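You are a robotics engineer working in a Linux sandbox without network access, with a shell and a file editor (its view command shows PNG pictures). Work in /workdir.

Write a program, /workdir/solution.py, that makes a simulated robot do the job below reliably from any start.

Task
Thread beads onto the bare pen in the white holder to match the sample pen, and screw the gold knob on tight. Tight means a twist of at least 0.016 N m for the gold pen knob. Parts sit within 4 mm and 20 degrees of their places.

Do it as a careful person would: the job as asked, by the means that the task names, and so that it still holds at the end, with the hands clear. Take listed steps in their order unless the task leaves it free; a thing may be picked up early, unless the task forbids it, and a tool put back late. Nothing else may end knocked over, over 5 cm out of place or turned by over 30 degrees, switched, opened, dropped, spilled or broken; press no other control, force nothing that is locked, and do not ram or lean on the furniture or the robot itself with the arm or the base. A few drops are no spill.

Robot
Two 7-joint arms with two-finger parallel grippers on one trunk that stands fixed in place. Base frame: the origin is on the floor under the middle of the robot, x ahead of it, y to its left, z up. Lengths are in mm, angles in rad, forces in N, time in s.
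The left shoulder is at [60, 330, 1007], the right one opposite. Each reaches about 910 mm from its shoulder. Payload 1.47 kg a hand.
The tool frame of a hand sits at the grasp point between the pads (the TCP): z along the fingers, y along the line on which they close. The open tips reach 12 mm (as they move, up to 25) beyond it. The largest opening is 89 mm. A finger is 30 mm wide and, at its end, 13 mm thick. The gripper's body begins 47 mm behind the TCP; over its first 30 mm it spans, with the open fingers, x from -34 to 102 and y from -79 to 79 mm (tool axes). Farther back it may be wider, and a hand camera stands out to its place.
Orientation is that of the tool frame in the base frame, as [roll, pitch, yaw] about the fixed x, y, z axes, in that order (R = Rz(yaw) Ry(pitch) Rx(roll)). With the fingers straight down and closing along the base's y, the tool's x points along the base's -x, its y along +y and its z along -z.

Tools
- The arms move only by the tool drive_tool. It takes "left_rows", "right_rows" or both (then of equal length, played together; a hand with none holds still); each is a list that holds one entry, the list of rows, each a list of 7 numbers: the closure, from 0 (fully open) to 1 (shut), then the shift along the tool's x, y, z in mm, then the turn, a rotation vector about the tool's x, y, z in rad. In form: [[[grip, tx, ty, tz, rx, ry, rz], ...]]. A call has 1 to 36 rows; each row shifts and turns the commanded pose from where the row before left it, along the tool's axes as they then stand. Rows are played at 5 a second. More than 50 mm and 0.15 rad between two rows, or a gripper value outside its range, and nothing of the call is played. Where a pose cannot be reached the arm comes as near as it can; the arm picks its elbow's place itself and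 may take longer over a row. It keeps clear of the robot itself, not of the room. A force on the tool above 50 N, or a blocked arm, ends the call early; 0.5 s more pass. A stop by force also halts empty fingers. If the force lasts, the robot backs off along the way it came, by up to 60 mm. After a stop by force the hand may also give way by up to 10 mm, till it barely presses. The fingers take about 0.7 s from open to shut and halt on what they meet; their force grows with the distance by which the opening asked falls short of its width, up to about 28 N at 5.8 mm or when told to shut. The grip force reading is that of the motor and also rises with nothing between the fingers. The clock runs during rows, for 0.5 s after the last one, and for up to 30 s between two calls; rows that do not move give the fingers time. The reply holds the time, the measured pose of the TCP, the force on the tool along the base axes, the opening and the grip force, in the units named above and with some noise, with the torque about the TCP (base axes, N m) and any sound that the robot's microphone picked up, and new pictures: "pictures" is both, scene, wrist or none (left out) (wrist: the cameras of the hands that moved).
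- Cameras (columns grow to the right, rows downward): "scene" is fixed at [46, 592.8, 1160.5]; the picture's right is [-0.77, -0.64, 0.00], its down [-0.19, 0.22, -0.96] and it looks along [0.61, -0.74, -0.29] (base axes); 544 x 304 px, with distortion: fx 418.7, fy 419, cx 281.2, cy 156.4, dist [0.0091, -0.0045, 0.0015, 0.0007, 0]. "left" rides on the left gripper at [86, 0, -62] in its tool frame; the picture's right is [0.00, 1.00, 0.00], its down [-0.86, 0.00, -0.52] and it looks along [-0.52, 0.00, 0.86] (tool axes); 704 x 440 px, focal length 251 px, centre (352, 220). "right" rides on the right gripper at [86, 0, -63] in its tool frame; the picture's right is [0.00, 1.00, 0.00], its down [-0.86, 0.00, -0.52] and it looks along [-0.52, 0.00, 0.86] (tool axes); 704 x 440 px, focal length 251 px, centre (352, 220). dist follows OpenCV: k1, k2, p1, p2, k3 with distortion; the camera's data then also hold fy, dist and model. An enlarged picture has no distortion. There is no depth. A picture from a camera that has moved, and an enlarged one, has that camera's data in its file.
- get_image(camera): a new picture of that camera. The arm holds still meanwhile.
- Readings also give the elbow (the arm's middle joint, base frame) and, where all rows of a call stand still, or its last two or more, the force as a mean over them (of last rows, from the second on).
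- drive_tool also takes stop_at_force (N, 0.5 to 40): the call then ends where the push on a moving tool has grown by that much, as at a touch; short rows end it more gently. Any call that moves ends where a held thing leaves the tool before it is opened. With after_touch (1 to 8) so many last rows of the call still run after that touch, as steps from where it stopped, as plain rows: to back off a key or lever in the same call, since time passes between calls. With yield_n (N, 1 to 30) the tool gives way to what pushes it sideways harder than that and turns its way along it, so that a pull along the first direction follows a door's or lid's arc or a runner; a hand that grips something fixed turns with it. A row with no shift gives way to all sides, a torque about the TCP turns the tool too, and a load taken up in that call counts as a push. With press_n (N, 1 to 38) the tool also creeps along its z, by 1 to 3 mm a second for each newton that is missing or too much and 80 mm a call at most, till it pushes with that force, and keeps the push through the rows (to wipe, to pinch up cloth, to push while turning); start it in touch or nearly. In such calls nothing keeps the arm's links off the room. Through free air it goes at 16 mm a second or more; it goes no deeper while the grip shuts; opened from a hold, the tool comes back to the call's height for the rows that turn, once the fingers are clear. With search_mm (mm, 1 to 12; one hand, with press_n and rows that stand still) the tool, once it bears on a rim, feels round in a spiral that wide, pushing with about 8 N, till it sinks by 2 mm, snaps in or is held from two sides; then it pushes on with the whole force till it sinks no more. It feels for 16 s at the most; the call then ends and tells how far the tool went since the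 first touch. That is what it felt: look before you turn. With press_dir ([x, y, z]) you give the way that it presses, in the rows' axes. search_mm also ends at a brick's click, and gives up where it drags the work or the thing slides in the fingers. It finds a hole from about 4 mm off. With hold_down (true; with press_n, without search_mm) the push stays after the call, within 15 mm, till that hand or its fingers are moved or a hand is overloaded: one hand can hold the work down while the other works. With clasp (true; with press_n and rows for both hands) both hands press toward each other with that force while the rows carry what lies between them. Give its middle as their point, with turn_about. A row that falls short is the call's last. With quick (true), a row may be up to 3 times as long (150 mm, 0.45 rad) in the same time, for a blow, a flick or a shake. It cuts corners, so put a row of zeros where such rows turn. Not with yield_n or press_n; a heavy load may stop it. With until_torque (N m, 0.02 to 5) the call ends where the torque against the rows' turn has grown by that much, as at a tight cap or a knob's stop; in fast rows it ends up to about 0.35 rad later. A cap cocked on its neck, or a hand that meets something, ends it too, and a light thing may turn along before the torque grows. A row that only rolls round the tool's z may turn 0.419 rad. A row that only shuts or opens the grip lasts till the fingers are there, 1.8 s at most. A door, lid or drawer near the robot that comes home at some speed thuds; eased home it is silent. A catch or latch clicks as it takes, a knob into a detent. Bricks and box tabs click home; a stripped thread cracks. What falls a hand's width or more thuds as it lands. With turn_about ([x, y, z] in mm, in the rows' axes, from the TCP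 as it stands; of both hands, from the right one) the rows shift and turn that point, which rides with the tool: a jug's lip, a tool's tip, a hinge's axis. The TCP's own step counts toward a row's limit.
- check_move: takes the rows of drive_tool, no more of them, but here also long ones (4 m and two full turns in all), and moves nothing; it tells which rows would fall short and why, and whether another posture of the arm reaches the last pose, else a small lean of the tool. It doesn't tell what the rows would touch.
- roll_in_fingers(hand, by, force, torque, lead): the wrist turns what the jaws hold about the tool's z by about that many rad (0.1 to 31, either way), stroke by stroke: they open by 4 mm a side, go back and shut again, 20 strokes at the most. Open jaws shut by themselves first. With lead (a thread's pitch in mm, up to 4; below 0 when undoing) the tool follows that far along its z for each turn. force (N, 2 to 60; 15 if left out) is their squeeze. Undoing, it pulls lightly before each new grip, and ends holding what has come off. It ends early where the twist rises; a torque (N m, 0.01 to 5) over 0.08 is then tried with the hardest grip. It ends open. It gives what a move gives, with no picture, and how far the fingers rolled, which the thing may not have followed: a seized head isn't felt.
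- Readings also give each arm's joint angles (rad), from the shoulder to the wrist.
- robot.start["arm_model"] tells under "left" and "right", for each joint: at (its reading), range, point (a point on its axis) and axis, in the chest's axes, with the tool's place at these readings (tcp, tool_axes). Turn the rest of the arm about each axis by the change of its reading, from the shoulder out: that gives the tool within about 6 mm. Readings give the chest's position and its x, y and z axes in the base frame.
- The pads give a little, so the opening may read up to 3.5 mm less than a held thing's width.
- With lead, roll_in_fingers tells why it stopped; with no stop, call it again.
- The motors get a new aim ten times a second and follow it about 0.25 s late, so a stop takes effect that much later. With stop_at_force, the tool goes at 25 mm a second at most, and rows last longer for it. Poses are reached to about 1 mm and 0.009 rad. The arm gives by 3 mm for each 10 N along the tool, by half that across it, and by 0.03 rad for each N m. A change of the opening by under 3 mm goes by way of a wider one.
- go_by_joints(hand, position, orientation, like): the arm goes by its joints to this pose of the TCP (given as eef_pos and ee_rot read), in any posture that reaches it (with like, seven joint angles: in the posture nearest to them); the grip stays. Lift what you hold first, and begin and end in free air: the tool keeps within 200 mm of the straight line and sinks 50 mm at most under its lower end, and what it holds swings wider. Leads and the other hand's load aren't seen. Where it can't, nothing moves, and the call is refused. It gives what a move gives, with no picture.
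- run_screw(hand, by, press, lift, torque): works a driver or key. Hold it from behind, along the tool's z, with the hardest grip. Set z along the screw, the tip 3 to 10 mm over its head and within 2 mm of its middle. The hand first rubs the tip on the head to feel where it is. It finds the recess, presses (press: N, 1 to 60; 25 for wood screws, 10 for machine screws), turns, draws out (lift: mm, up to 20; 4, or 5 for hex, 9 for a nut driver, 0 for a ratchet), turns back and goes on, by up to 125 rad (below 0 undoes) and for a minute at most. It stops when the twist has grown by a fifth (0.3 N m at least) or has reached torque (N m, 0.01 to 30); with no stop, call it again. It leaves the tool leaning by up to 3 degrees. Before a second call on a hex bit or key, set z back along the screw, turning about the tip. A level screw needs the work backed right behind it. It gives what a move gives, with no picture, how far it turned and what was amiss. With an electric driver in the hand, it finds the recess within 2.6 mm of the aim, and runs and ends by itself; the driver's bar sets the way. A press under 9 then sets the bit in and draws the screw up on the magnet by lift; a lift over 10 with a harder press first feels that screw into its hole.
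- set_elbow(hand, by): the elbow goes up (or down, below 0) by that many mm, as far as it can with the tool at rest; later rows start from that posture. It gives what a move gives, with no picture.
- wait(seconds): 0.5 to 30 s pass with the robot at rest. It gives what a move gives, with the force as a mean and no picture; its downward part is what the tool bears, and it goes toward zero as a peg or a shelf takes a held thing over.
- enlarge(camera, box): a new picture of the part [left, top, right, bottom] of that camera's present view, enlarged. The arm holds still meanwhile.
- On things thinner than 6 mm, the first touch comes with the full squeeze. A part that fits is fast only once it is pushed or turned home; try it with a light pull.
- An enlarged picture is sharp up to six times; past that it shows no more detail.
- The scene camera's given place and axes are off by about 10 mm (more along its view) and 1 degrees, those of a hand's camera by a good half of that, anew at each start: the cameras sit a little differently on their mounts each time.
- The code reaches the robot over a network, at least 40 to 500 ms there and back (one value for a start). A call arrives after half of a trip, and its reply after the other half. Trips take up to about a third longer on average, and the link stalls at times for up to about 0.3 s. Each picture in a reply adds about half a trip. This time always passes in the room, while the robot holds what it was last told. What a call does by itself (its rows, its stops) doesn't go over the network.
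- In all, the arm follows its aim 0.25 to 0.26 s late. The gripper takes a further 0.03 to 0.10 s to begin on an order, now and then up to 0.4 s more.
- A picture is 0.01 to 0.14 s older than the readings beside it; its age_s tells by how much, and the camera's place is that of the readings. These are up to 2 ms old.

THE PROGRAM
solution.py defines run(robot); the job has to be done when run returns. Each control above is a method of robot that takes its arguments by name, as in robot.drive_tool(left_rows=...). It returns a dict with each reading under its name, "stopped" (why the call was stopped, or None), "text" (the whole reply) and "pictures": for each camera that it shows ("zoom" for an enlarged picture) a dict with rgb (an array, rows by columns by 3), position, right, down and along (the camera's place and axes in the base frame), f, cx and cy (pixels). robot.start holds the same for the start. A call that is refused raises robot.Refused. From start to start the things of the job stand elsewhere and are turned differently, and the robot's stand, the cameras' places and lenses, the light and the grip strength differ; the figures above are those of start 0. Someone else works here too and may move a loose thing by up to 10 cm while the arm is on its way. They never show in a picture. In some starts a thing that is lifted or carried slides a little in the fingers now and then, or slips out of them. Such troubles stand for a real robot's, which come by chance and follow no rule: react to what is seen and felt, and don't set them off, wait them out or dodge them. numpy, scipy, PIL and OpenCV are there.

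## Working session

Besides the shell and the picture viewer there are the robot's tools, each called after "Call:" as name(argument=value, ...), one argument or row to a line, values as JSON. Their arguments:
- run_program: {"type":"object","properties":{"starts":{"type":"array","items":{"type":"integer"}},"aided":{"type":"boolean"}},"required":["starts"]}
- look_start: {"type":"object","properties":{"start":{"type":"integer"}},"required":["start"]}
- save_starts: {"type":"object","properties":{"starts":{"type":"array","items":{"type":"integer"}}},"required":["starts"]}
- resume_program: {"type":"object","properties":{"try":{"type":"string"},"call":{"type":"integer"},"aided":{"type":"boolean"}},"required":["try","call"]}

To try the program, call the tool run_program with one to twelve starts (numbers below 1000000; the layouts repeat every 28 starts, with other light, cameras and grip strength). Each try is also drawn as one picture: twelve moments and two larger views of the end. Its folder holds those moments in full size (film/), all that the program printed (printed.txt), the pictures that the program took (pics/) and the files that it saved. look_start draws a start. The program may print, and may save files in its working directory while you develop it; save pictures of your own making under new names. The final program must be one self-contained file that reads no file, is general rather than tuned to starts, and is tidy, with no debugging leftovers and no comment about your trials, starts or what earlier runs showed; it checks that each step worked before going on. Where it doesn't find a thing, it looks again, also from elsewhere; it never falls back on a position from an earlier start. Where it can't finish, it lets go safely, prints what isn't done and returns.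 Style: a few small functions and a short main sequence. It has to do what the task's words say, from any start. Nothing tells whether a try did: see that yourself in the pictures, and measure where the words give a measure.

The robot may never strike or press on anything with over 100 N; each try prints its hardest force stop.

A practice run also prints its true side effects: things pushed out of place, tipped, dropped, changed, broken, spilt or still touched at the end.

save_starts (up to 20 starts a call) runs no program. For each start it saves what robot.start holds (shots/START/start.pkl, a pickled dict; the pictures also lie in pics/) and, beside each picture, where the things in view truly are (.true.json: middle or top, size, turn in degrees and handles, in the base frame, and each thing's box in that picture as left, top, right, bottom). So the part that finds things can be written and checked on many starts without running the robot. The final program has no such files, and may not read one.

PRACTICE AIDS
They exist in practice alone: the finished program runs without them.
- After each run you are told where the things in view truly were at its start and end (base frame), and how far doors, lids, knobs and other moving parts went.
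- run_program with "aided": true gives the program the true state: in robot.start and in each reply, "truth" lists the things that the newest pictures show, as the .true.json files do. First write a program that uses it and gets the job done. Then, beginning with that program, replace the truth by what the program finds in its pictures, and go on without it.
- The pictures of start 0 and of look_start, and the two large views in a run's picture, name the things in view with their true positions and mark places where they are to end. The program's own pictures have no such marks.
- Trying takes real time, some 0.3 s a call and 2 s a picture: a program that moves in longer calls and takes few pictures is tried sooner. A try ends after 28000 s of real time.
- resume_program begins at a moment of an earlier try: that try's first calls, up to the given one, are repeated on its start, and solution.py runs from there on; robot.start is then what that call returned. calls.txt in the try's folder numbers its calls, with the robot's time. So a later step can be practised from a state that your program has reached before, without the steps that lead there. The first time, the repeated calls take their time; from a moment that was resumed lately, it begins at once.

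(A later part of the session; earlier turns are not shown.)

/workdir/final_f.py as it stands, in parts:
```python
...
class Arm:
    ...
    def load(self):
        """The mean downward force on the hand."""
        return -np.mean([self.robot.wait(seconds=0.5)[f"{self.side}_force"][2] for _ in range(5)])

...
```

Call:
run_program(
  starts=[422,423,424,425,426,427,428,429,430,431,432,433],
)

```text
start 422: the program ran to its end; ended at 630 s after 405 calls; force stops 0; side effects: none; picture: runs/057_start422/film.png
truly, at the start (base frame, mm): bare pen stand middle [645.0, -90.0, 844.0], turned -90.0 degrees; blue hexagon bead middle [687.0, 78.0, 763.0], turned 92.0 degrees; white round bead middle [558.0, -90.0, 764.0], turned -67.0 degrees; purple flower bead middle [629.0, 153.0, 754.0], turned -9.0 degrees; green cube bead middle [685.0, 195.0, 756.0], turned -92.0 degrees; red barrel bead middle [710.0, -62.0, 764.0], turned -111.0 degrees; yellow star bead middle [749.0, -11.0, 761.0], turned -56.0 degrees; pink round bead middle [573.0, 167.0, 757.0], turned 67.0 degrees; gold pen knob middle [600.0, -209.0, 766.0], turned 60.0 degrees; black round bead middle [586.0, 34.0, 765.0], turned -67.0 degrees; orange cube bead middle [647.0, -17.0, 764.0], turned 25.0 degrees; finished sample pen middle [696.0, -200.0, 849.0], turned -90.0 degrees; cream bead board middle [645.0, -70.0, 754.0], turned -90.0 degrees
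truly, at the end (base frame, mm): bare pen stand middle [645.0, -90.0, 844.0], turned -92.0 degrees; blue hexagon bead middle [644.0, -90.0, 847.0], turned 48.0 degrees; white round bead middle [645.0, -90.0, 859.0], turned -69.0 degrees; purple flower bead middle [644.0, -90.0, 869.0], turned 5.0 degrees; green cube bead middle [644.0, -90.0, 880.0], turned -133.0 degrees; red barrel bead middle [644.0, -90.0, 893.0], turned -78.0 degrees; yellow star bead middle [643.0, -89.0, 904.0], turned -132.0 degrees; pink round bead middle [644.0, -90.0, 915.0], turned 43.0 degrees; gold pen knob middle [645.0, -90.0, 932.0], turned 43.0 degrees
truly, parts that move: top left drawer slides from 0 (shut) to 360 (open) mm: 0 at the start, 0 to 0 on the way, 0 at the end

start 423: the program ran to its end; ended at 619 s after 431 calls; force stops 0; side effects: none; picture: runs/057_start423/film.png
truly, at the start (base frame, mm): bare pen stand middle [524.0, -125.0, 844.0], turned 103.0 degrees; blue hexagon bead middle [637.0, -83.0, 763.0], turned 154.0 degrees; white round bead middle [671.0, -23.0, 764.0], turned 31.0 degrees; purple flower bead middle [554.0, 148.0, 754.0], turned 47.0 degrees; green cube bead middle [499.0, 187.0, 756.0], turned -124.0 degrees; red barrel bead middle [511.0, -45.0, 764.0], turned -141.0 degrees; yellow star bead middle [478.0, -52.0, 762.0], turned -106.0 degrees; pink round bead middle [503.0, 229.0, 757.0], turned 169.0 degrees; gold pen knob middle [529.0, -243.0, 766.0], turned 161.0 degrees; black round bead middle [511.0, 21.0, 765.0], turned -64.0 degrees; orange cube bead middle [574.0, -26.0, 764.0], turned 28.0 degrees; finished sample pen middle [634.0, -206.0, 849.0], turned -87.0 degrees; cream bead board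 middle [575.0, -79.0, 754.0], turned -87.0 degrees
truly, at the end (base frame, mm): bare pen stand middle [526.0, -123.0, 844.0], turned 102.0 degrees; blue hexagon bead middle [526.0, -124.0, 847.0], turned 173.0 degrees; white round bead middle [525.0, -124.0, 859.0], turned 45.0 degrees; purple flower bead middle [525.0, -123.0, 869.0], turned 49.0 degrees; green cube bead middle [525.0, -123.0, 880.0], turned -132.0 degrees; red barrel bead middle [525.0, -123.0, 893.0], turned -158.0 degrees; yellow star bead middle [524.0, -124.0, 904.0], turned -79.0 degrees; pink round bead middle [526.0, -124.0, 915.0], turned 132.0 degrees; gold pen knob middle [526.0, -123.0, 932.0], turned -173.0 degrees
truly, parts that move: top left drawer slides from 0 (shut) to 360 (open) mm: 0 at the start, 0 to 0 on the way, 0 at the end; middle left drawer slides from 0 (shut) to 360 (open) mm: 0 at the start, 0 to 0 on the way, 0 at the end

start 424: the program ran to its end; ended at 871 s after 475 calls; force stops 0; side effects: none; picture: runs/057_start424/film.png
truly, at the start (base frame, mm): bare pen stand middle [669.0, 4.0, 844.0], turned -89.0 degrees; blue hexagon bead middle [581.0, -14.0, 763.0], turned 19.0 degrees; white round bead middle [605.0, -218.0, 756.0], turned 177.0 degrees; purple flower bead middle [719.0, 270.0, 754.0], turned -43.0 degrees; green cube bead middle [573.0, 293.0, 756.0], turned -154.0 degrees; red barrel bead middle [726.0, 13.0, 764.0], turned -5.0 degrees; yellow star bead middle [531.0, -11.0, 754.0], turned 1.0 degrees; pink round bead middle [742.0, 181.0, 765.0], turned -47.0 degrees; gold pen knob middle [547.0, 114.0, 759.0], turned 98.0 degrees; black round bead middle [607.0, 126.0, 765.0], turned -66.0 degrees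; orange cube bead middle [669.0, 77.0, 764.0], turned 26.0 degrees; cream bead board middle [668.0, 24.0, 754.0], turned -89.0 degrees; finished sample pen middle [723.0, -105.0, 849.0], turned -89.0 degrees
truly, at the end (base frame, mm): bare pen stand middle [664.0, 20.0, 844.0], turned -94.0 degrees; blue hexagon bead middle [663.0, 20.0, 847.0], turned -5.0 degrees; white round bead middle [664.0, 21.0, 859.0], turned -169.0 degrees; purple flower bead middle [664.0, 20.0, 869.0], turned -69.0 degrees; green cube bead middle [664.0, 21.0, 880.0], turned 163.0 degrees; red barrel bead middle [664.0, 21.0, 893.0], turned 7.0 degrees; yellow star bead middle [664.0, 19.0, 904.0], turned 8.0 degrees; pink round bead middle [664.0, 21.0, 915.0], turned -71.0 degrees; gold pen knob middle [664.0, 20.0, 932.0], turned 69.0 degrees
truly, parts that move: top left drawer slides from 0 (shut) to 360 (open) mm: 0 at the start, 0 to 0 on the way, 0 at the end; middle left drawer slides from 0 (shut) to 360 (open) mm: 0 at the start, 0 to 0 on the way, 0 at the end

start 425: the program ran to its end; ended at 1032 s after 557 calls; force stops 0; side effects: none; picture: runs/057_start425/film.png
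truly, at the start (base frame, mm): bare pen stand middle [777.0, 43.0, 844.0], turned 179.0 degrees; blue hexagon bead middle [723.0, 137.0, 763.0], turned 37.0 degrees; white round bead middle [694.0, -10.0, 764.0], turned -118.0 degrees; purple flower bead middle [681.0, 247.0, 754.0], turned -139.0 degrees; green cube bead middle [580.0, 279.0, 756.0], turned -33.0 degrees; red barrel bead middle [588.0, 49.0, 764.0], turned -106.0 degrees; yellow star bead middle [636.0, 36.0, 762.0], turned 28.0 degrees; pink round bead middle [596.0, 185.0, 765.0], turned -167.0 degrees; gold pen knob middle [570.0, -33.0, 766.0], turned -54.0 degrees; black round bead middle [601.0, 138.0, 765.0], turned -67.0 degrees; finished sample pen middle [712.0, -95.0, 849.0], turned -90.0 degrees; orange cube bead middle [662.0, 88.0, 764.0], turned 25.0 degrees; cream bead board middle [660.0, 35.0, 754.0], turned -90.0 degrees
truly, at the end (base frame, mm): bare pen stand middle [770.0, 44.0, 843.0], turned 165.0 degrees; blue hexagon bead middle [769.0, 45.0, 847.0], turned 0.0 degrees; white round bead middle [771.0, 45.0, 858.0], turned -131.0 degrees; purple flower bead middle [772.0, 43.0, 868.0], turned 177.0 degrees; green cube bead middle [773.0, 45.0, 879.0], turned -119.0 degrees; red barrel bead middle [775.0, 44.0, 892.0], turned -145.0 degrees; yellow star bead middle [776.0, 43.0, 903.0], turned 6.0 degrees; pink round bead middle [777.0, 44.0, 914.0], turned 152.0 degrees; gold pen knob middle [778.0, 44.0, 932.0], turned -55.0 degrees
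truly, parts that move: top left drawer slides from 0 (shut) to 360 (open) mm: 0 at the start, 0 to 0 on the way, 0 at the end

start 426: the program ran to its end; ended at 789 s after 456 calls; force stops 0; side effects: none; picture: runs/057_start426/film.png
truly, at the start (base frame, mm): bare pen stand middle [676.0, 7.0, 844.0], turned -84.0 degrees; blue hexagon bead middle [604.0, -39.0, 763.0], turned 30.0 degrees; white round bead middle [578.0, -136.0, 764.0], turned -52.0 degrees; purple flower bead middle [649.0, 261.0, 754.0], turned 133.0 degrees; green cube bead middle [618.0, 200.0, 764.0], turned 27.0 degrees; red barrel bead middle [603.0, 145.0, 764.0], turned 129.0 degrees; yellow star bead middle [598.0, 24.0, 762.0], turned 163.0 degrees; pink round bead middle [531.0, 218.0, 758.0], turned 108.0 degrees; gold pen knob middle [563.0, 46.0, 766.0], turned -3.0 degrees; finished sample pen middle [678.0, -96.0, 849.0], turned -90.0 degrees; black round bead middle [568.0, 137.0, 765.0], turned -67.0 degrees; cream bead board middle [627.0, 34.0, 754.0], turned -90.0 degrees; orange cube bead middle [629.0, 87.0, 764.0], turned 25.0 degrees
truly, at the end (base frame, mm): bare pen stand middle [669.0, 8.0, 844.0], turned -78.0 degrees; blue hexagon bead middle [668.0, 9.0, 847.0], turned 10.0 degrees; white round bead middle [668.0, 9.0, 859.0], turned -45.0 degrees; purple flower bead middle [668.0, 9.0, 869.0], turned 130.0 degrees; green cube bead middle [668.0, 9.0, 880.0], turned -13.0 degrees; red barrel bead middle [668.0, 9.0, 893.0], turned 129.0 degrees; yellow star bead middle [668.0, 10.0, 904.0], turned -165.0 degrees; pink round bead middle [669.0, 9.0, 915.0], turned -34.0 degrees; gold pen knob middle [669.0, 8.0, 932.0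], turned -5.0 degrees
truly, parts that move: top left drawer slides from 0 (shut) to 360 (open) mm: 0 at the start, 0 to 0 on the way, 0 at the end

start 427: the program ran to its end; ended at 618 s after 416 calls; force stops 0; side effects: none; picture: runs/057_start427/film.png
truly, at the start (base frame, mm): bare pen stand middle [647.0, -53.0, 844.0], turned 77.0 degrees; blue hexagon bead middle [546.0, -26.0, 763.0], turned 77.0 degrees; white round bead middle [729.0, -1.0, 756.0], turned 157.0 degrees; purple flower bead middle [684.0, 122.0, 762.0], turned -161.0 degrees; green cube bead middle [606.0, 154.0, 764.0], turned 74.0 degrees; red barrel bead middle [531.0, -163.0, 764.0], turned 6.0 degrees; yellow star bead middle [713.0, 47.0, 761.0], turned -74.0 degrees; pink round bead middle [540.0, 201.0, 757.0], turned -24.0 degrees; gold pen knob middle [566.0, -158.0, 766.0], turned -15.0 degrees; black round bead middle [551.0, 88.0, 765.0], turned -67.0 degrees; orange cube bead middle [612.0, 38.0, 764.0], turned 25.0 degrees; cream bead board middle [610.0, -15.0, 754.0], turned -90.0 degrees; finished sample pen middle [662.0, -145.0, 849.0], turned -90.0 degrees; swatch card middle [800.0, 223.0, 751.0], turned -86.0 degrees
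truly, at the end (base frame, mm): bare pen stand middle [645.0, -50.0, 844.0], turned 67.0 degrees; blue hexagon bead middle [645.0, -49.0, 847.0], turned 30.0 degrees; white round bead middle [645.0, -49.0, 859.0], turned 43.0 degrees; purple flower bead middle [645.0, -49.0, 869.0], turned 170.0 degrees; green cube bead middle [645.0, -49.0, 880.0], turned 46.0 degrees; red barrel bead middle [645.0, -49.0, 893.0], turned -26.0 degrees; yellow star bead middle [644.0, -50.0, 904.0], turned -76.0 degrees; pink round bead middle [645.0, -50.0, 915.0], turned -49.0 degrees; gold pen knob middle [645.0, -50.0, 932.0], turned -33.0 degrees
truly, parts that move: top left drawer slides from 0 (shut) to 360 (open) mm: 0 at the start, 0 to 0 on the way, 0 at the end

start 428: the program ran to its end; ended at 629 s after 409 calls; force stops 0; side effects: none; picture: runs/057_start428/film.png
truly, at the start (base frame, mm): bare pen stand middle [605.0, -151.0, 844.0], turned -92.0 degrees; blue hexagon bead middle [727.0, 3.0, 763.0], turned 123.0 degrees; white round bead middle [775.0, 15.0, 756.0], turned -136.0 degrees; purple flower bead middle [706.0, 274.0, 754.0], turned 142.0 degrees; green cube bead middle [750.0, 241.0, 756.0], turned -125.0 degrees; red barrel bead middle [634.0, -17.0, 764.0], turned -111.0 degrees; yellow star bead middle [701.0, -36.0, 762.0], turned 180.0 degrees; pink round bead middle [620.0, 247.0, 757.0], turned 53.0 degrees; gold pen knob middle [694.0, 75.0, 766.0], turned 61.0 degrees; black round bead middle [596.0, 121.0, 765.0], turned -68.0 degrees; orange cube bead middle [655.0, 70.0, 764.0], turned 24.0 degrees; finished sample pen middle [702.0, -114.0, 849.0], turned -91.0 degrees; cream bead board middle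 [652.0, 17.0, 754.0], turned -91.0 degrees
truly, at the end (base frame, mm): bare pen stand middle [603.0, -145.0, 844.0], turned -102.0 degrees; blue hexagon bead middle [604.0, -144.0, 847.0], turned 91.0 degrees; white round bead middle [604.0, -145.0, 859.0], turned -148.0 degrees; purple flower bead middle [603.0, -144.0, 869.0], turned 107.0 degrees; green cube bead middle [603.0, -144.0, 880.0], turned -132.0 degrees; red barrel bead middle [604.0, -144.0, 893.0], turned -111.0 degrees; yellow star bead middle [604.0, -144.0, 904.0], turned -175.0 degrees; pink round bead middle [604.0, -145.0, 915.0], turned 13.0 degrees; gold pen knob middle [603.0, -145.0, 932.0], turned 27.0 degrees
truly, parts that move: top left drawer slides from 0 (shut) to 360 (open) mm: 0 at the start, 0 to 0 on the way, 0 at the end

start 429: the program ran to its end; ended at 1003 s after 532 calls; force stops 0; side effects: none; picture: runs/057_start429/film.png
truly, at the start (base frame, mm): bare pen stand middle [649.0, -44.0, 844.0], turned 176.0 degrees; blue hexagon bead middle [785.0, -36.0, 763.0], turned -159.0 degrees; white round bead middle [629.0, 45.0, 764.0], turned 142.0 degrees; purple flower bead middle [705.0, 302.0, 754.0], turned 84.0 degrees; green cube bead middle [762.0, 270.0, 756.0], turned 54.0 degrees; red barrel bead middle [628.0, 188.0, 764.0], turned 22.0 degrees; yellow star bead middle [733.0, -179.0, 754.0], turned 22.0 degrees; pink round bead middle [648.0, 290.0, 757.0], turned -118.0 degrees; gold pen knob middle [783.0, 58.0, 766.0], turned 94.0 degrees
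truly, at the end (base frame, mm): bare pen stand middle [649.0, -48.0, 844.0], turned 172.0 degrees; blue hexagon bead middle [648.0, -49.0, 847.0], turned -157.0 degrees; white round bead middle [649.0, -49.0, 859.0], turned -174.0 degrees; purple flower bead middle [648.0, -49.0, 869.0], turned -18.0 degrees; green cube bead middle [649.0, -49.0, 880.0], turned 49.0 degrees; red barrel bead middle [649.0, -49.0, 893.0], turned 4.0 degrees; yellow star bead middle [649.0, -50.0, 904.0], turned 19.0 degrees; pink round bead middle [649.0, -49.0, 915.0], turned -142.0 degrees; gold pen knob middle [649.0, -48.0, 932.0], turned 80.0 degrees
truly, parts that move: top left drawer slides from 0 (shut) to 360 (open) mm: 0 at the start, 0 to 0 on the way, 0 at the end; middle left drawer slides from 0 (shut) to 360 (open) mm: 0 at the start, 0 to 0 on the way, 0 at the end

start 430: the program ran to its end; ended at 988 s after 519 calls; force stops 0; side effects: none; picture: runs/057_start430/film.png
truly, at the start (base frame, mm): bare pen stand middle [731.0, 20.0, 841.0], turned -89.0 degrees; blue hexagon bead middle [697.0, 182.0, 763.0], turned 67.0 degrees; white round bead middle [511.0, -122.0, 764.0], turned 66.0 degrees; purple flower bead middle [567.0, 314.0, 754.0], turned 41.0 degrees; green cube bead middle [662.0, 259.0, 756.0], turned -40.0 degrees; red barrel bead middle [557.0, 1.0, 764.0], turned -22.0 degrees; yellow star bead middle [491.0, 26.0, 754.0], turned 175.0 degrees; pink round bead middle [613.0, 256.0, 757.0], turned 107.0 degrees; gold pen knob middle [596.0, -98.0, 766.0], turned -32.0 degrees; black round bead middle [551.0, 138.0, 765.0], turned -67.0 degrees; finished sample pen middle [662.0, -95.0, 849.0], turned -90.0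 degrees; orange cube bead middle [612.0, 88.0, 764.0], turned 25.0 degrees; cream bead board middle [610.0, 35.0, 754.0], turned -90.0 degrees
truly, at the end (base frame, mm): bare pen stand middle [734.0, 13.0, 841.0], turned -87.0 degrees; blue hexagon bead middle [735.0, 12.0, 844.0], turned 57.0 degrees; white round bead middle [737.0, 12.0, 855.0], turned 136.0 degrees; purple flower bead middle [739.0, 12.0, 865.0], turned -14.0 degrees; green cube bead middle [741.0, 12.0, 876.0], turned -125.0 degrees; red barrel bead middle [743.0, 12.0, 889.0], turned -68.0 degrees; yellow star bead middle [745.0, 14.0, 900.0], turned -168.0 degrees; pink round bead middle [747.0, 12.0, 911.0], turned 100.0 degrees; gold pen knob middle [750.0, 13.0, 928.0], turned -60.0 degrees
truly, parts that move: top left drawer slides from 0 (shut) to 360 (open) mm: 0 at the start, 0 to 0 on the way, 0 at the end; middle left drawer slides from 0 (shut) to 360 (open) mm: 0 at the start, 0 to 0 on the way, 0 at the end

start 431: the program ran to its end; ended at 872 s after 456 calls; force stops 0; side effects: none; picture: runs/057_start431/film.png
truly, at the start (base frame, mm): bare pen stand middle [560.0, -35.0, 844.0], turned -90.0 degrees; blue hexagon bead middle [483.0, 22.0, 763.0], turned -29.0 degrees; white round bead middle [466.0, -125.0, 764.0], turned 26.0 degrees; purple flower bead middle [476.0, 200.0, 754.0], turned -107.0 degrees; green cube bead middle [658.0, 231.0, 756.0], turned 163.0 degrees; red barrel bead middle [643.0, 72.0, 764.0], turned 147.0 degrees; yellow star bead middle [496.0, 1.0, 762.0], turned 86.0 degrees; pink round bead middle [655.0, 168.0, 758.0], turned 40.0 degrees; gold pen knob middle [525.0, -139.0, 766.0], turned -70.0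 degrees; black round bead middle [501.0, 88.0, 765.0], turned -67.0 degrees; finished sample pen middle [612.0, -145.0, 849.0], turned -90.0 degrees; orange cube bead middle [562.0, 38.0, 764.0], turned 25.0 degrees; cream bead board middle [560.0, -15.0, 754.0], turned -90.0 degrees; swatch card middle [750.0, 223.0, 751.0], turned -86.0 degrees
truly, at the end (base frame, mm): bare pen stand middle [562.0, -29.0, 844.0], turned -96.0 degrees; blue hexagon bead middle [562.0, -29.0, 847.0], turned -20.0 degrees; white round bead middle [562.0, -29.0, 859.0], turned 6.0 degrees; purple flower bead middle [562.0, -29.0, 869.0], turned -139.0 degrees; green cube bead middle [562.0, -29.0, 880.0], turned 132.0 degrees; red barrel bead middle [562.0, -29.0, 893.0], turned 122.0 degrees; yellow star bead middle [563.0, -28.0, 904.0], turned 100.0 degrees; pink round bead middle [562.0, -29.0, 915.0], turned 172.0 degrees; gold pen knob middle [562.0, -29.0, 932.0], turned -78.0 degrees
truly, parts that move: top left drawer slides from 0 (shut) to 360 (open) mm: 0 at the start, 0 to 0 on the way, 0 at the end; middle left drawer slides from 0 (shut) to 360 (open) mm: 0 at the start, 0 to 0 on the way, 0 at the end

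start 432: the program ran to its end; ended at 718 s after 422 calls; force stops 0; side effects: none; picture: runs/057_start432/film.png
truly, at the start (base frame, mm): bare pen stand middle [615.0, -85.0, 844.0], turned 130.0 degrees; blue hexagon bead middle [577.0, -4.0, 763.0], turned 141.0 degrees; white round bead middle [759.0, 16.0, 764.0], turned -135.0 degrees; purple flower bead middle [569.0, 168.0, 754.0], turned -164.0 degrees; green cube bead middle [650.0, 72.0, 764.0], turned -144.0 degrees; red barrel bead middle [648.0, 28.0, 764.0], turned 145.0 degrees; yellow star bead middle [568.0, -203.0, 762.0], turned 96.0 degrees; pink round bead middle [696.0, 201.0, 757.0], turned -170.0 degrees; gold pen knob middle [731.0, -101.0, 766.0], turned 14.0 degrees; black round bead middle [601.0, 38.0, 765.0], turned -67.0 degrees; finished sample pen middle [712.0, -195.0, 849.0], turned -90.0 degrees; cream bead board middle [660.0, -65.0, 754.0], turned -90.0 degrees; orange cube bead middle [662.0, -12.0, 764.0], turned 25.0 degrees
truly, at the end (base frame, mm): bare pen stand middle [613.0, -89.0, 844.0], turned 127.0 degrees; blue hexagon bead middle [613.0, -90.0, 847.0], turned 118.0 degrees; white round bead middle [612.0, -89.0, 859.0], turned -163.0 degrees; purple flower bead middle [613.0, -89.0, 869.0], turned 175.0 degrees; green cube bead middle [613.0, -89.0, 880.0], turned -144.0 degrees; red barrel bead middle [613.0, -89.0, 893.0], turned 118.0 degrees; yellow star bead middle [614.0, -89.0, 904.0], turned 94.0 degrees; pink round bead middle [612.0, -89.0, 915.0], turned 165.0 degrees; gold pen knob middle [613.0, -89.0, 932.0], turned 8.0 degrees
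truly, parts that move: top left drawer slides from 0 (shut) to 360 (open) mm: 0 at the start, 0 to 0 on the way, 0 at the end; middle left drawer slides from 0 (shut) to 360 (open) mm: 0 at the start, 0 to 0 on the way, 0 at the end

start 433: the program ran to its end; ended at 698 s after 435 calls; force stops 0; side effects: none; picture: runs/057_start433/film.png
truly, at the start (base frame, mm): bare pen stand middle [576.0, -164.0, 844.0], turned -93.0 degrees; blue hexagon bead middle [500.0, 41.0, 763.0], turned -92.0 degrees; white round bead middle [617.0, -73.0, 764.0], turned 91.0 degrees; purple flower bead middle [595.0, 30.0, 762.0], turned 45.0 degrees; green cube bead middle [568.0, 82.0, 756.0], turned 172.0 degrees; red barrel bead middle [649.0, -106.0, 764.0], turned -127.0 degrees; yellow star bead middle [450.0, -249.0, 760.0], turned 89.0 degrees; pink round bead middle [483.0, 113.0, 757.0], turned 48.0 degrees; gold pen knob middle [648.0, -141.0, 766.0], turned 179.0 degrees; finished sample pen middle [607.0, -259.0, 849.0], turned -93.0 degrees; black round bead middle [507.0, -21.0, 765.0], turned -70.0 degrees; orange cube bead middle [566.0, -74.0, 764.0], turned 22.0 degrees; cream bead board middle [561.0, -127.0, 754.0], turned -93.0 degrees; swatch card middle [750.0, 123.0, 751.0], turned -86.0 degrees; purple exercise book middle [830.0, -158.0, 760.0], turned -85.0 degrees; lower puzzle magazine middle [843.0, -181.0, 752.0], turned -87.0 degrees
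truly, at the end (base frame, mm): bare pen stand middle [576.0, -160.0, 844.0], turned -98.0 degrees; blue hexagon bead middle [577.0, -159.0, 847.0], turned -140.0 degrees; white round bead middle [577.0, -159.0, 859.0], turned 59.0 degrees; purple flower bead middle [577.0, -159.0, 869.0], turned 47.0 degrees; green cube bead middle [577.0, -159.0, 880.0], turned 93.0 degrees; red barrel bead middle [576.0, -159.0, 893.0], turned 163.0 degrees; yellow star bead middle [576.0, -158.0, 904.0], turned -143.0 degrees; pink round bead middle [576.0, -159.0, 915.0], turned -14.0 degrees; gold pen knob middle [576.0, -160.0, 932.0], turned 142.0 degrees; finished sample pen middle [608.0, -259.0, 849.0], turned -93.0 degrees
truly, parts that move: top left drawer slides from 0 (shut) to 360 (open) mm: 0 at the start, 0 to 0 on the way, 0 at the end
```

```bash
cd /workdir; cmp solution.py final_f.py && echo same; cat t54.py; sed -i "s#runs/05[0-9]*#runs/05[67]#" t54.py; python3 t54.py | cut -c1-200; cat runs/05[67]_*/printed.txt; python3 - <<'EOF'
import glob,cv2,numpy as np
T=[]
for r in sorted(glob.glob('runs/057_*')):
    f=sorted(glob.glob(r+'/pics/*_zoom.png'))[-1]; im=cv2.resize(cv2.imread(f),(400,250)); cv2.putText(im,r[-3:],(3,18),0,0.6,(0,255,255),2); T.append(im)
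cv2.imwrite('m1.png',np.vstack([np.hstack(T[i:i+4]) for i in (0,4,8)]))
EOF
```

```text
same
import glob,re,sys
for r in sorted(glob.glob('runs/05[01]_*')):
    calls=[l.split() for l in open(r+'/calls.txt') if l[0].isdigit()]
    s=''.join({'drive_tool':'d','go_by_joints':'g','wait':'w','enlarge':'e'}.get(c[-1],'?') for c in calls)
    sv=[(calls[m.start()][0],calls[m.start()][1]) for m in re.finditer(r'(gwe){3,}',s)]
    print(r[5:], len(calls), 'extra surveys', sv[2::2])
Not done: threading the beads and screwing the knob on (the red barrel bead could not be picked up). Beads threaded: 4.
```

View /workdir/m1.png

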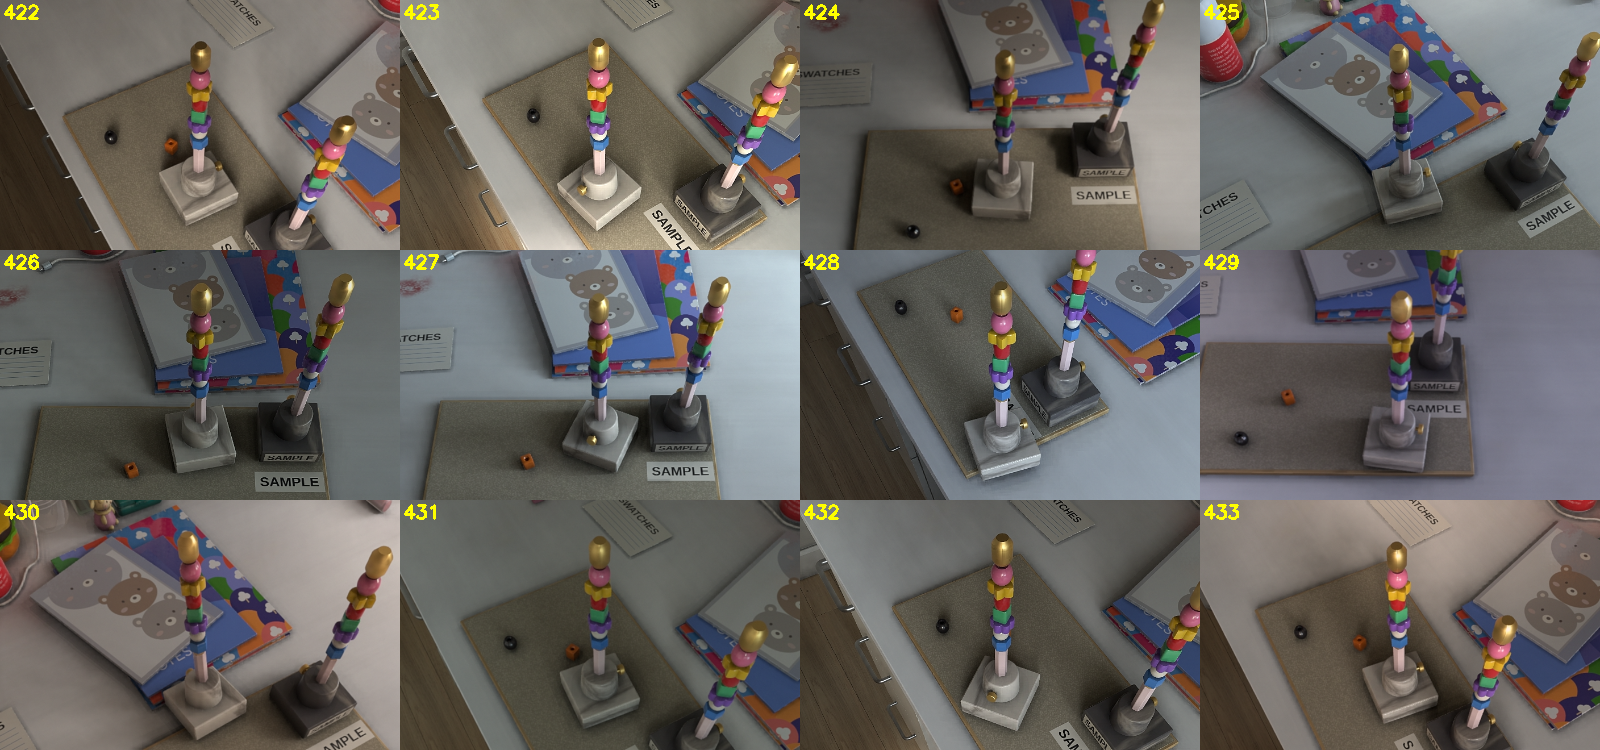

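```bash
cd /workdir && cat > t75.py <<'EOF'
import glob,re,sys,json,numpy as np
for r in sorted(glob.glob('runs/'+sys.argv[1]+'_*')):
    calls=[l.split() for l in open(r+'/calls.txt') if l[0].isdigit()]
    ns=sorted(int(f.split('/')[-1].split('_')[0]) for f in glob.glob(r+'/pics/*_zoom.png'))
    J=[json.load(open(f'{r}/pics/{n:03d}_zoom.json')) for n in ns]
    s=''
    for j in J:
        f=round(j['f']); z=j['position'][2]
        s+={351:'s',1254:'F',627:'c'}.get(f, 't' if 480<f<520 else ('L' if z>1110 else 'p' if z<1000 else 'r'))
    s=re.sub('s{6,10}','[S]',s); s=re.sub('t+',lambda m:f't{len(m[0])//2}',s)
    print(r[5:],len(calls),s)
EOF
python3 t75.py '05[67]'
```

```text
056_start336 415 [S]cLprrFcLprrFcLprrFcLprrFcLprrFcLprrFcLprrFcLprrFt14c
056_start403 441 [S]cLprrFcLprrFcLprrFcLprrFcLprrFcLpLprrFcLprrFrrFrrFcLprrFt13c
056_start412 501 [S]cLprrFcLpprrFcLprrFcLprrFcLpL[S]L[S]L[S]L[S]L[S]L[S]L[S]L[S]
056_start413 603 [S]cLprrFcLprrFcLprrFcLprrFcLprrFcLpL[S]LpLprrFcLprrFcLprrFt31c
056_start414 506 [S]cLprrFcLprrFcLprrFcLprrrrFcLprrFcLprrFcLprrFcLprrFt28c
056_start415 457 [S]cLprrFcLprrFcLprrFrrFcLprrFcLprrFcLprrFcLprrFcLpLpLprrFt13c
056_start416 464 [S]cLprrFcLprrFcLprrFcLprrFcLprrFcLprrFcLprrFcLpLprrFt20c
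056_start417 458 [S]cLprrFcLprrFcLprrFcLprrFcLprrFcLprrFcLpL[S]LprrFcLprrFt14c
056_start418 466 [S]cLprrFcLprrFcLprrFcLprrFcLpL[S]LprrFcLprrFcLprrFcLprrFt14c
056_start419 414 [S]cLprrFcLpLprrFcLprrFcLprrFcLprrFcLprrFcLprrFcLprrFt14c
056_start420 430 [S]cLprrFcLprrFcLprrFcLprrFcLprrFcLprrFcLprrFcLprrFt14cccc
056_start421 421 [S]cLpLprrFcLprrFcLprrFcLprrFcLprrFcLprrFcLprrFcLprrFt14c
057_start422 405 [S]cLprrFcLprrFcLprrFcLprrFcLprrrrFcLprrFcLprrFcLprrFt13c
057_start423 425 [S]cLprrFcLprrFcLprrFcLprrFrrFcLprrFcLprrFcLprrFcLprrFt13c
057_start424 475 [S]cLprrFcLprrFcLprrFcLprrFcLLprrFcLprrFcLprrFcLprrFt22c
057_start425 557 [S]cLprrFcLprrFcLprrFcLprrFrrFcLprrFcLprrFcLpL[S]LprrFcLprrFt26c
057_start426 456 [S]cLprrFcLprrFcLprrFcLprrFcLprrFcLprrFcLprrFrrFcLprrFt20c
057_start427 416 [S]cLprrFcLpprrFcLprrFcLprrFcLprrFcLprrFcLprrFcLprrFt14c
057_start428 409 [S]cLprrFcLprrFcLprrFcLprrFcLprrFcLprrFcLprrFcLprrFt14c
057_start429 532 [S]cLprrFcLpL[S]LprrFcLpL[S]LpprrFcLprrFcLprrFcLprrFcLprrFcLprrFt14c
057_start430 519 [S]cLprrFcLprrFrrFcLprrFcLprrFcLprrFcLprrFcLprrFcLprrFt28c
057_start431 456 [S]cLprrFcLprrFcLprrFcLprrFcLprrFcLprrFcLpL[S]LprrFcLprrFt13c
057_start432 422 [S]cLprrFcLprrFcLprrFcLprrFcLprrFcLprrFcLprrFcLprrFt16c
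057_start433 435 [S]cLprrFcLprrFcLprrFcLprrFcLprrFcLprrFrrFrrFcLprrFcLprrFt15c
```

```bash
cd /workdir && cat > t76.py <<'EOF'
import glob,re,sys,json,numpy as np
for r in sorted(glob.glob('runs/'+sys.argv[1]+'_*')):
    calls=[l.split() for l in open(r+'/calls.txt') if l[0].isdigit()]
    ns=sorted(int(f.split('/')[-1].split('_')[0]) for f in glob.glob(r+'/pics/*_zoom.png'))
    J=[json.load(open(f'{r}/pics/{n:03d}_zoom.json')) for n in ns]
    en=[i for i,c in enumerate(calls) if c[-1]=='enlarge']
    s=''.join({351:'s',1254:'F',627:'c'}.get(round(j['f']), 't' if 480<j['f']<520 else ('L' if j['position'][2]>1110 else 'p' if j['position'][2]<1000 else 'r')) for j in J)
    for m in re.finditer('[prF]L',s):
        k=m.start(); seq=''.join({'drive_tool':'d','go_by_joints':'g','wait':'w'}.get(c[-1],'?') for c in calls[en[k]+1:en[k+1]])
        print(r[5:],s[k:k+3],seq,'pics',ns[k],ns[k+1],ns[k+12] if s[k+2]=='s' else '')
EOF
python3 t76.py '05[67]'
```

```text
056_start403 pLp dddgwd pics 242 250 
056_start412 pLs dddddgwd pics 214 224 264
056_start413 pLs ddddgwddgwgwdddddgwd pics 239 262 302
056_start413 pLp dddddgwd pics 309 319 
056_start415 pLp ddddgwddgwd pics 327 340 
056_start415 pLp ddddgwddddddgwd pics 345 363 
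056_start416 pLp ddddgwdddddgwd pics 307 323 
056_start417 pLs dddddgwd pics 276 286 327
056_start418 pLs dgwd pics 206 211 253
056_start419 pLp dddgwd pics 98 106 
056_start421 pLp ddddgwddgwd pics 60 75 
057_start425 pLs dddddgwd pics 288 298 337
057_start429 pLs ddddddgwd pics 104 116 160
057_start429 pLs ddddgwddgwd pics 203 216 256
057_start431 pLs ddddgwddgwd pics 281 294 333
```

```bash
cd /workdir && python3 - <<'EOF'
import cv2,numpy as np
L=[('056_start413',239,262,302),('056_start415',327,340,363),('056_start421',60,75,80),('057_start429',203,216,256),('057_start431',281,294,333),('056_start417',276,286,327)]
import glob
T=[]
for r,*ns in L:
    for n in ns:
        fs=sorted(glob.glob(f'runs/{r}/pics/*_zoom.png')); f=min(fs,key=lambda f:abs(int(f.split('/')[-1][:3])-n))
        im=cv2.resize(cv2.imread(f),(272,170)); cv2.putText(im,r[-3:]+' '+f.split('/')[-1][:3],(3,14),0,0.45,(0,255,255),1); T.append(im)
cv2.imwrite('m1.png',np.vstack([np.hstack(T[i:i+6]) for i in (0,6,12)]))
EOF
```

```text
(no output)
```

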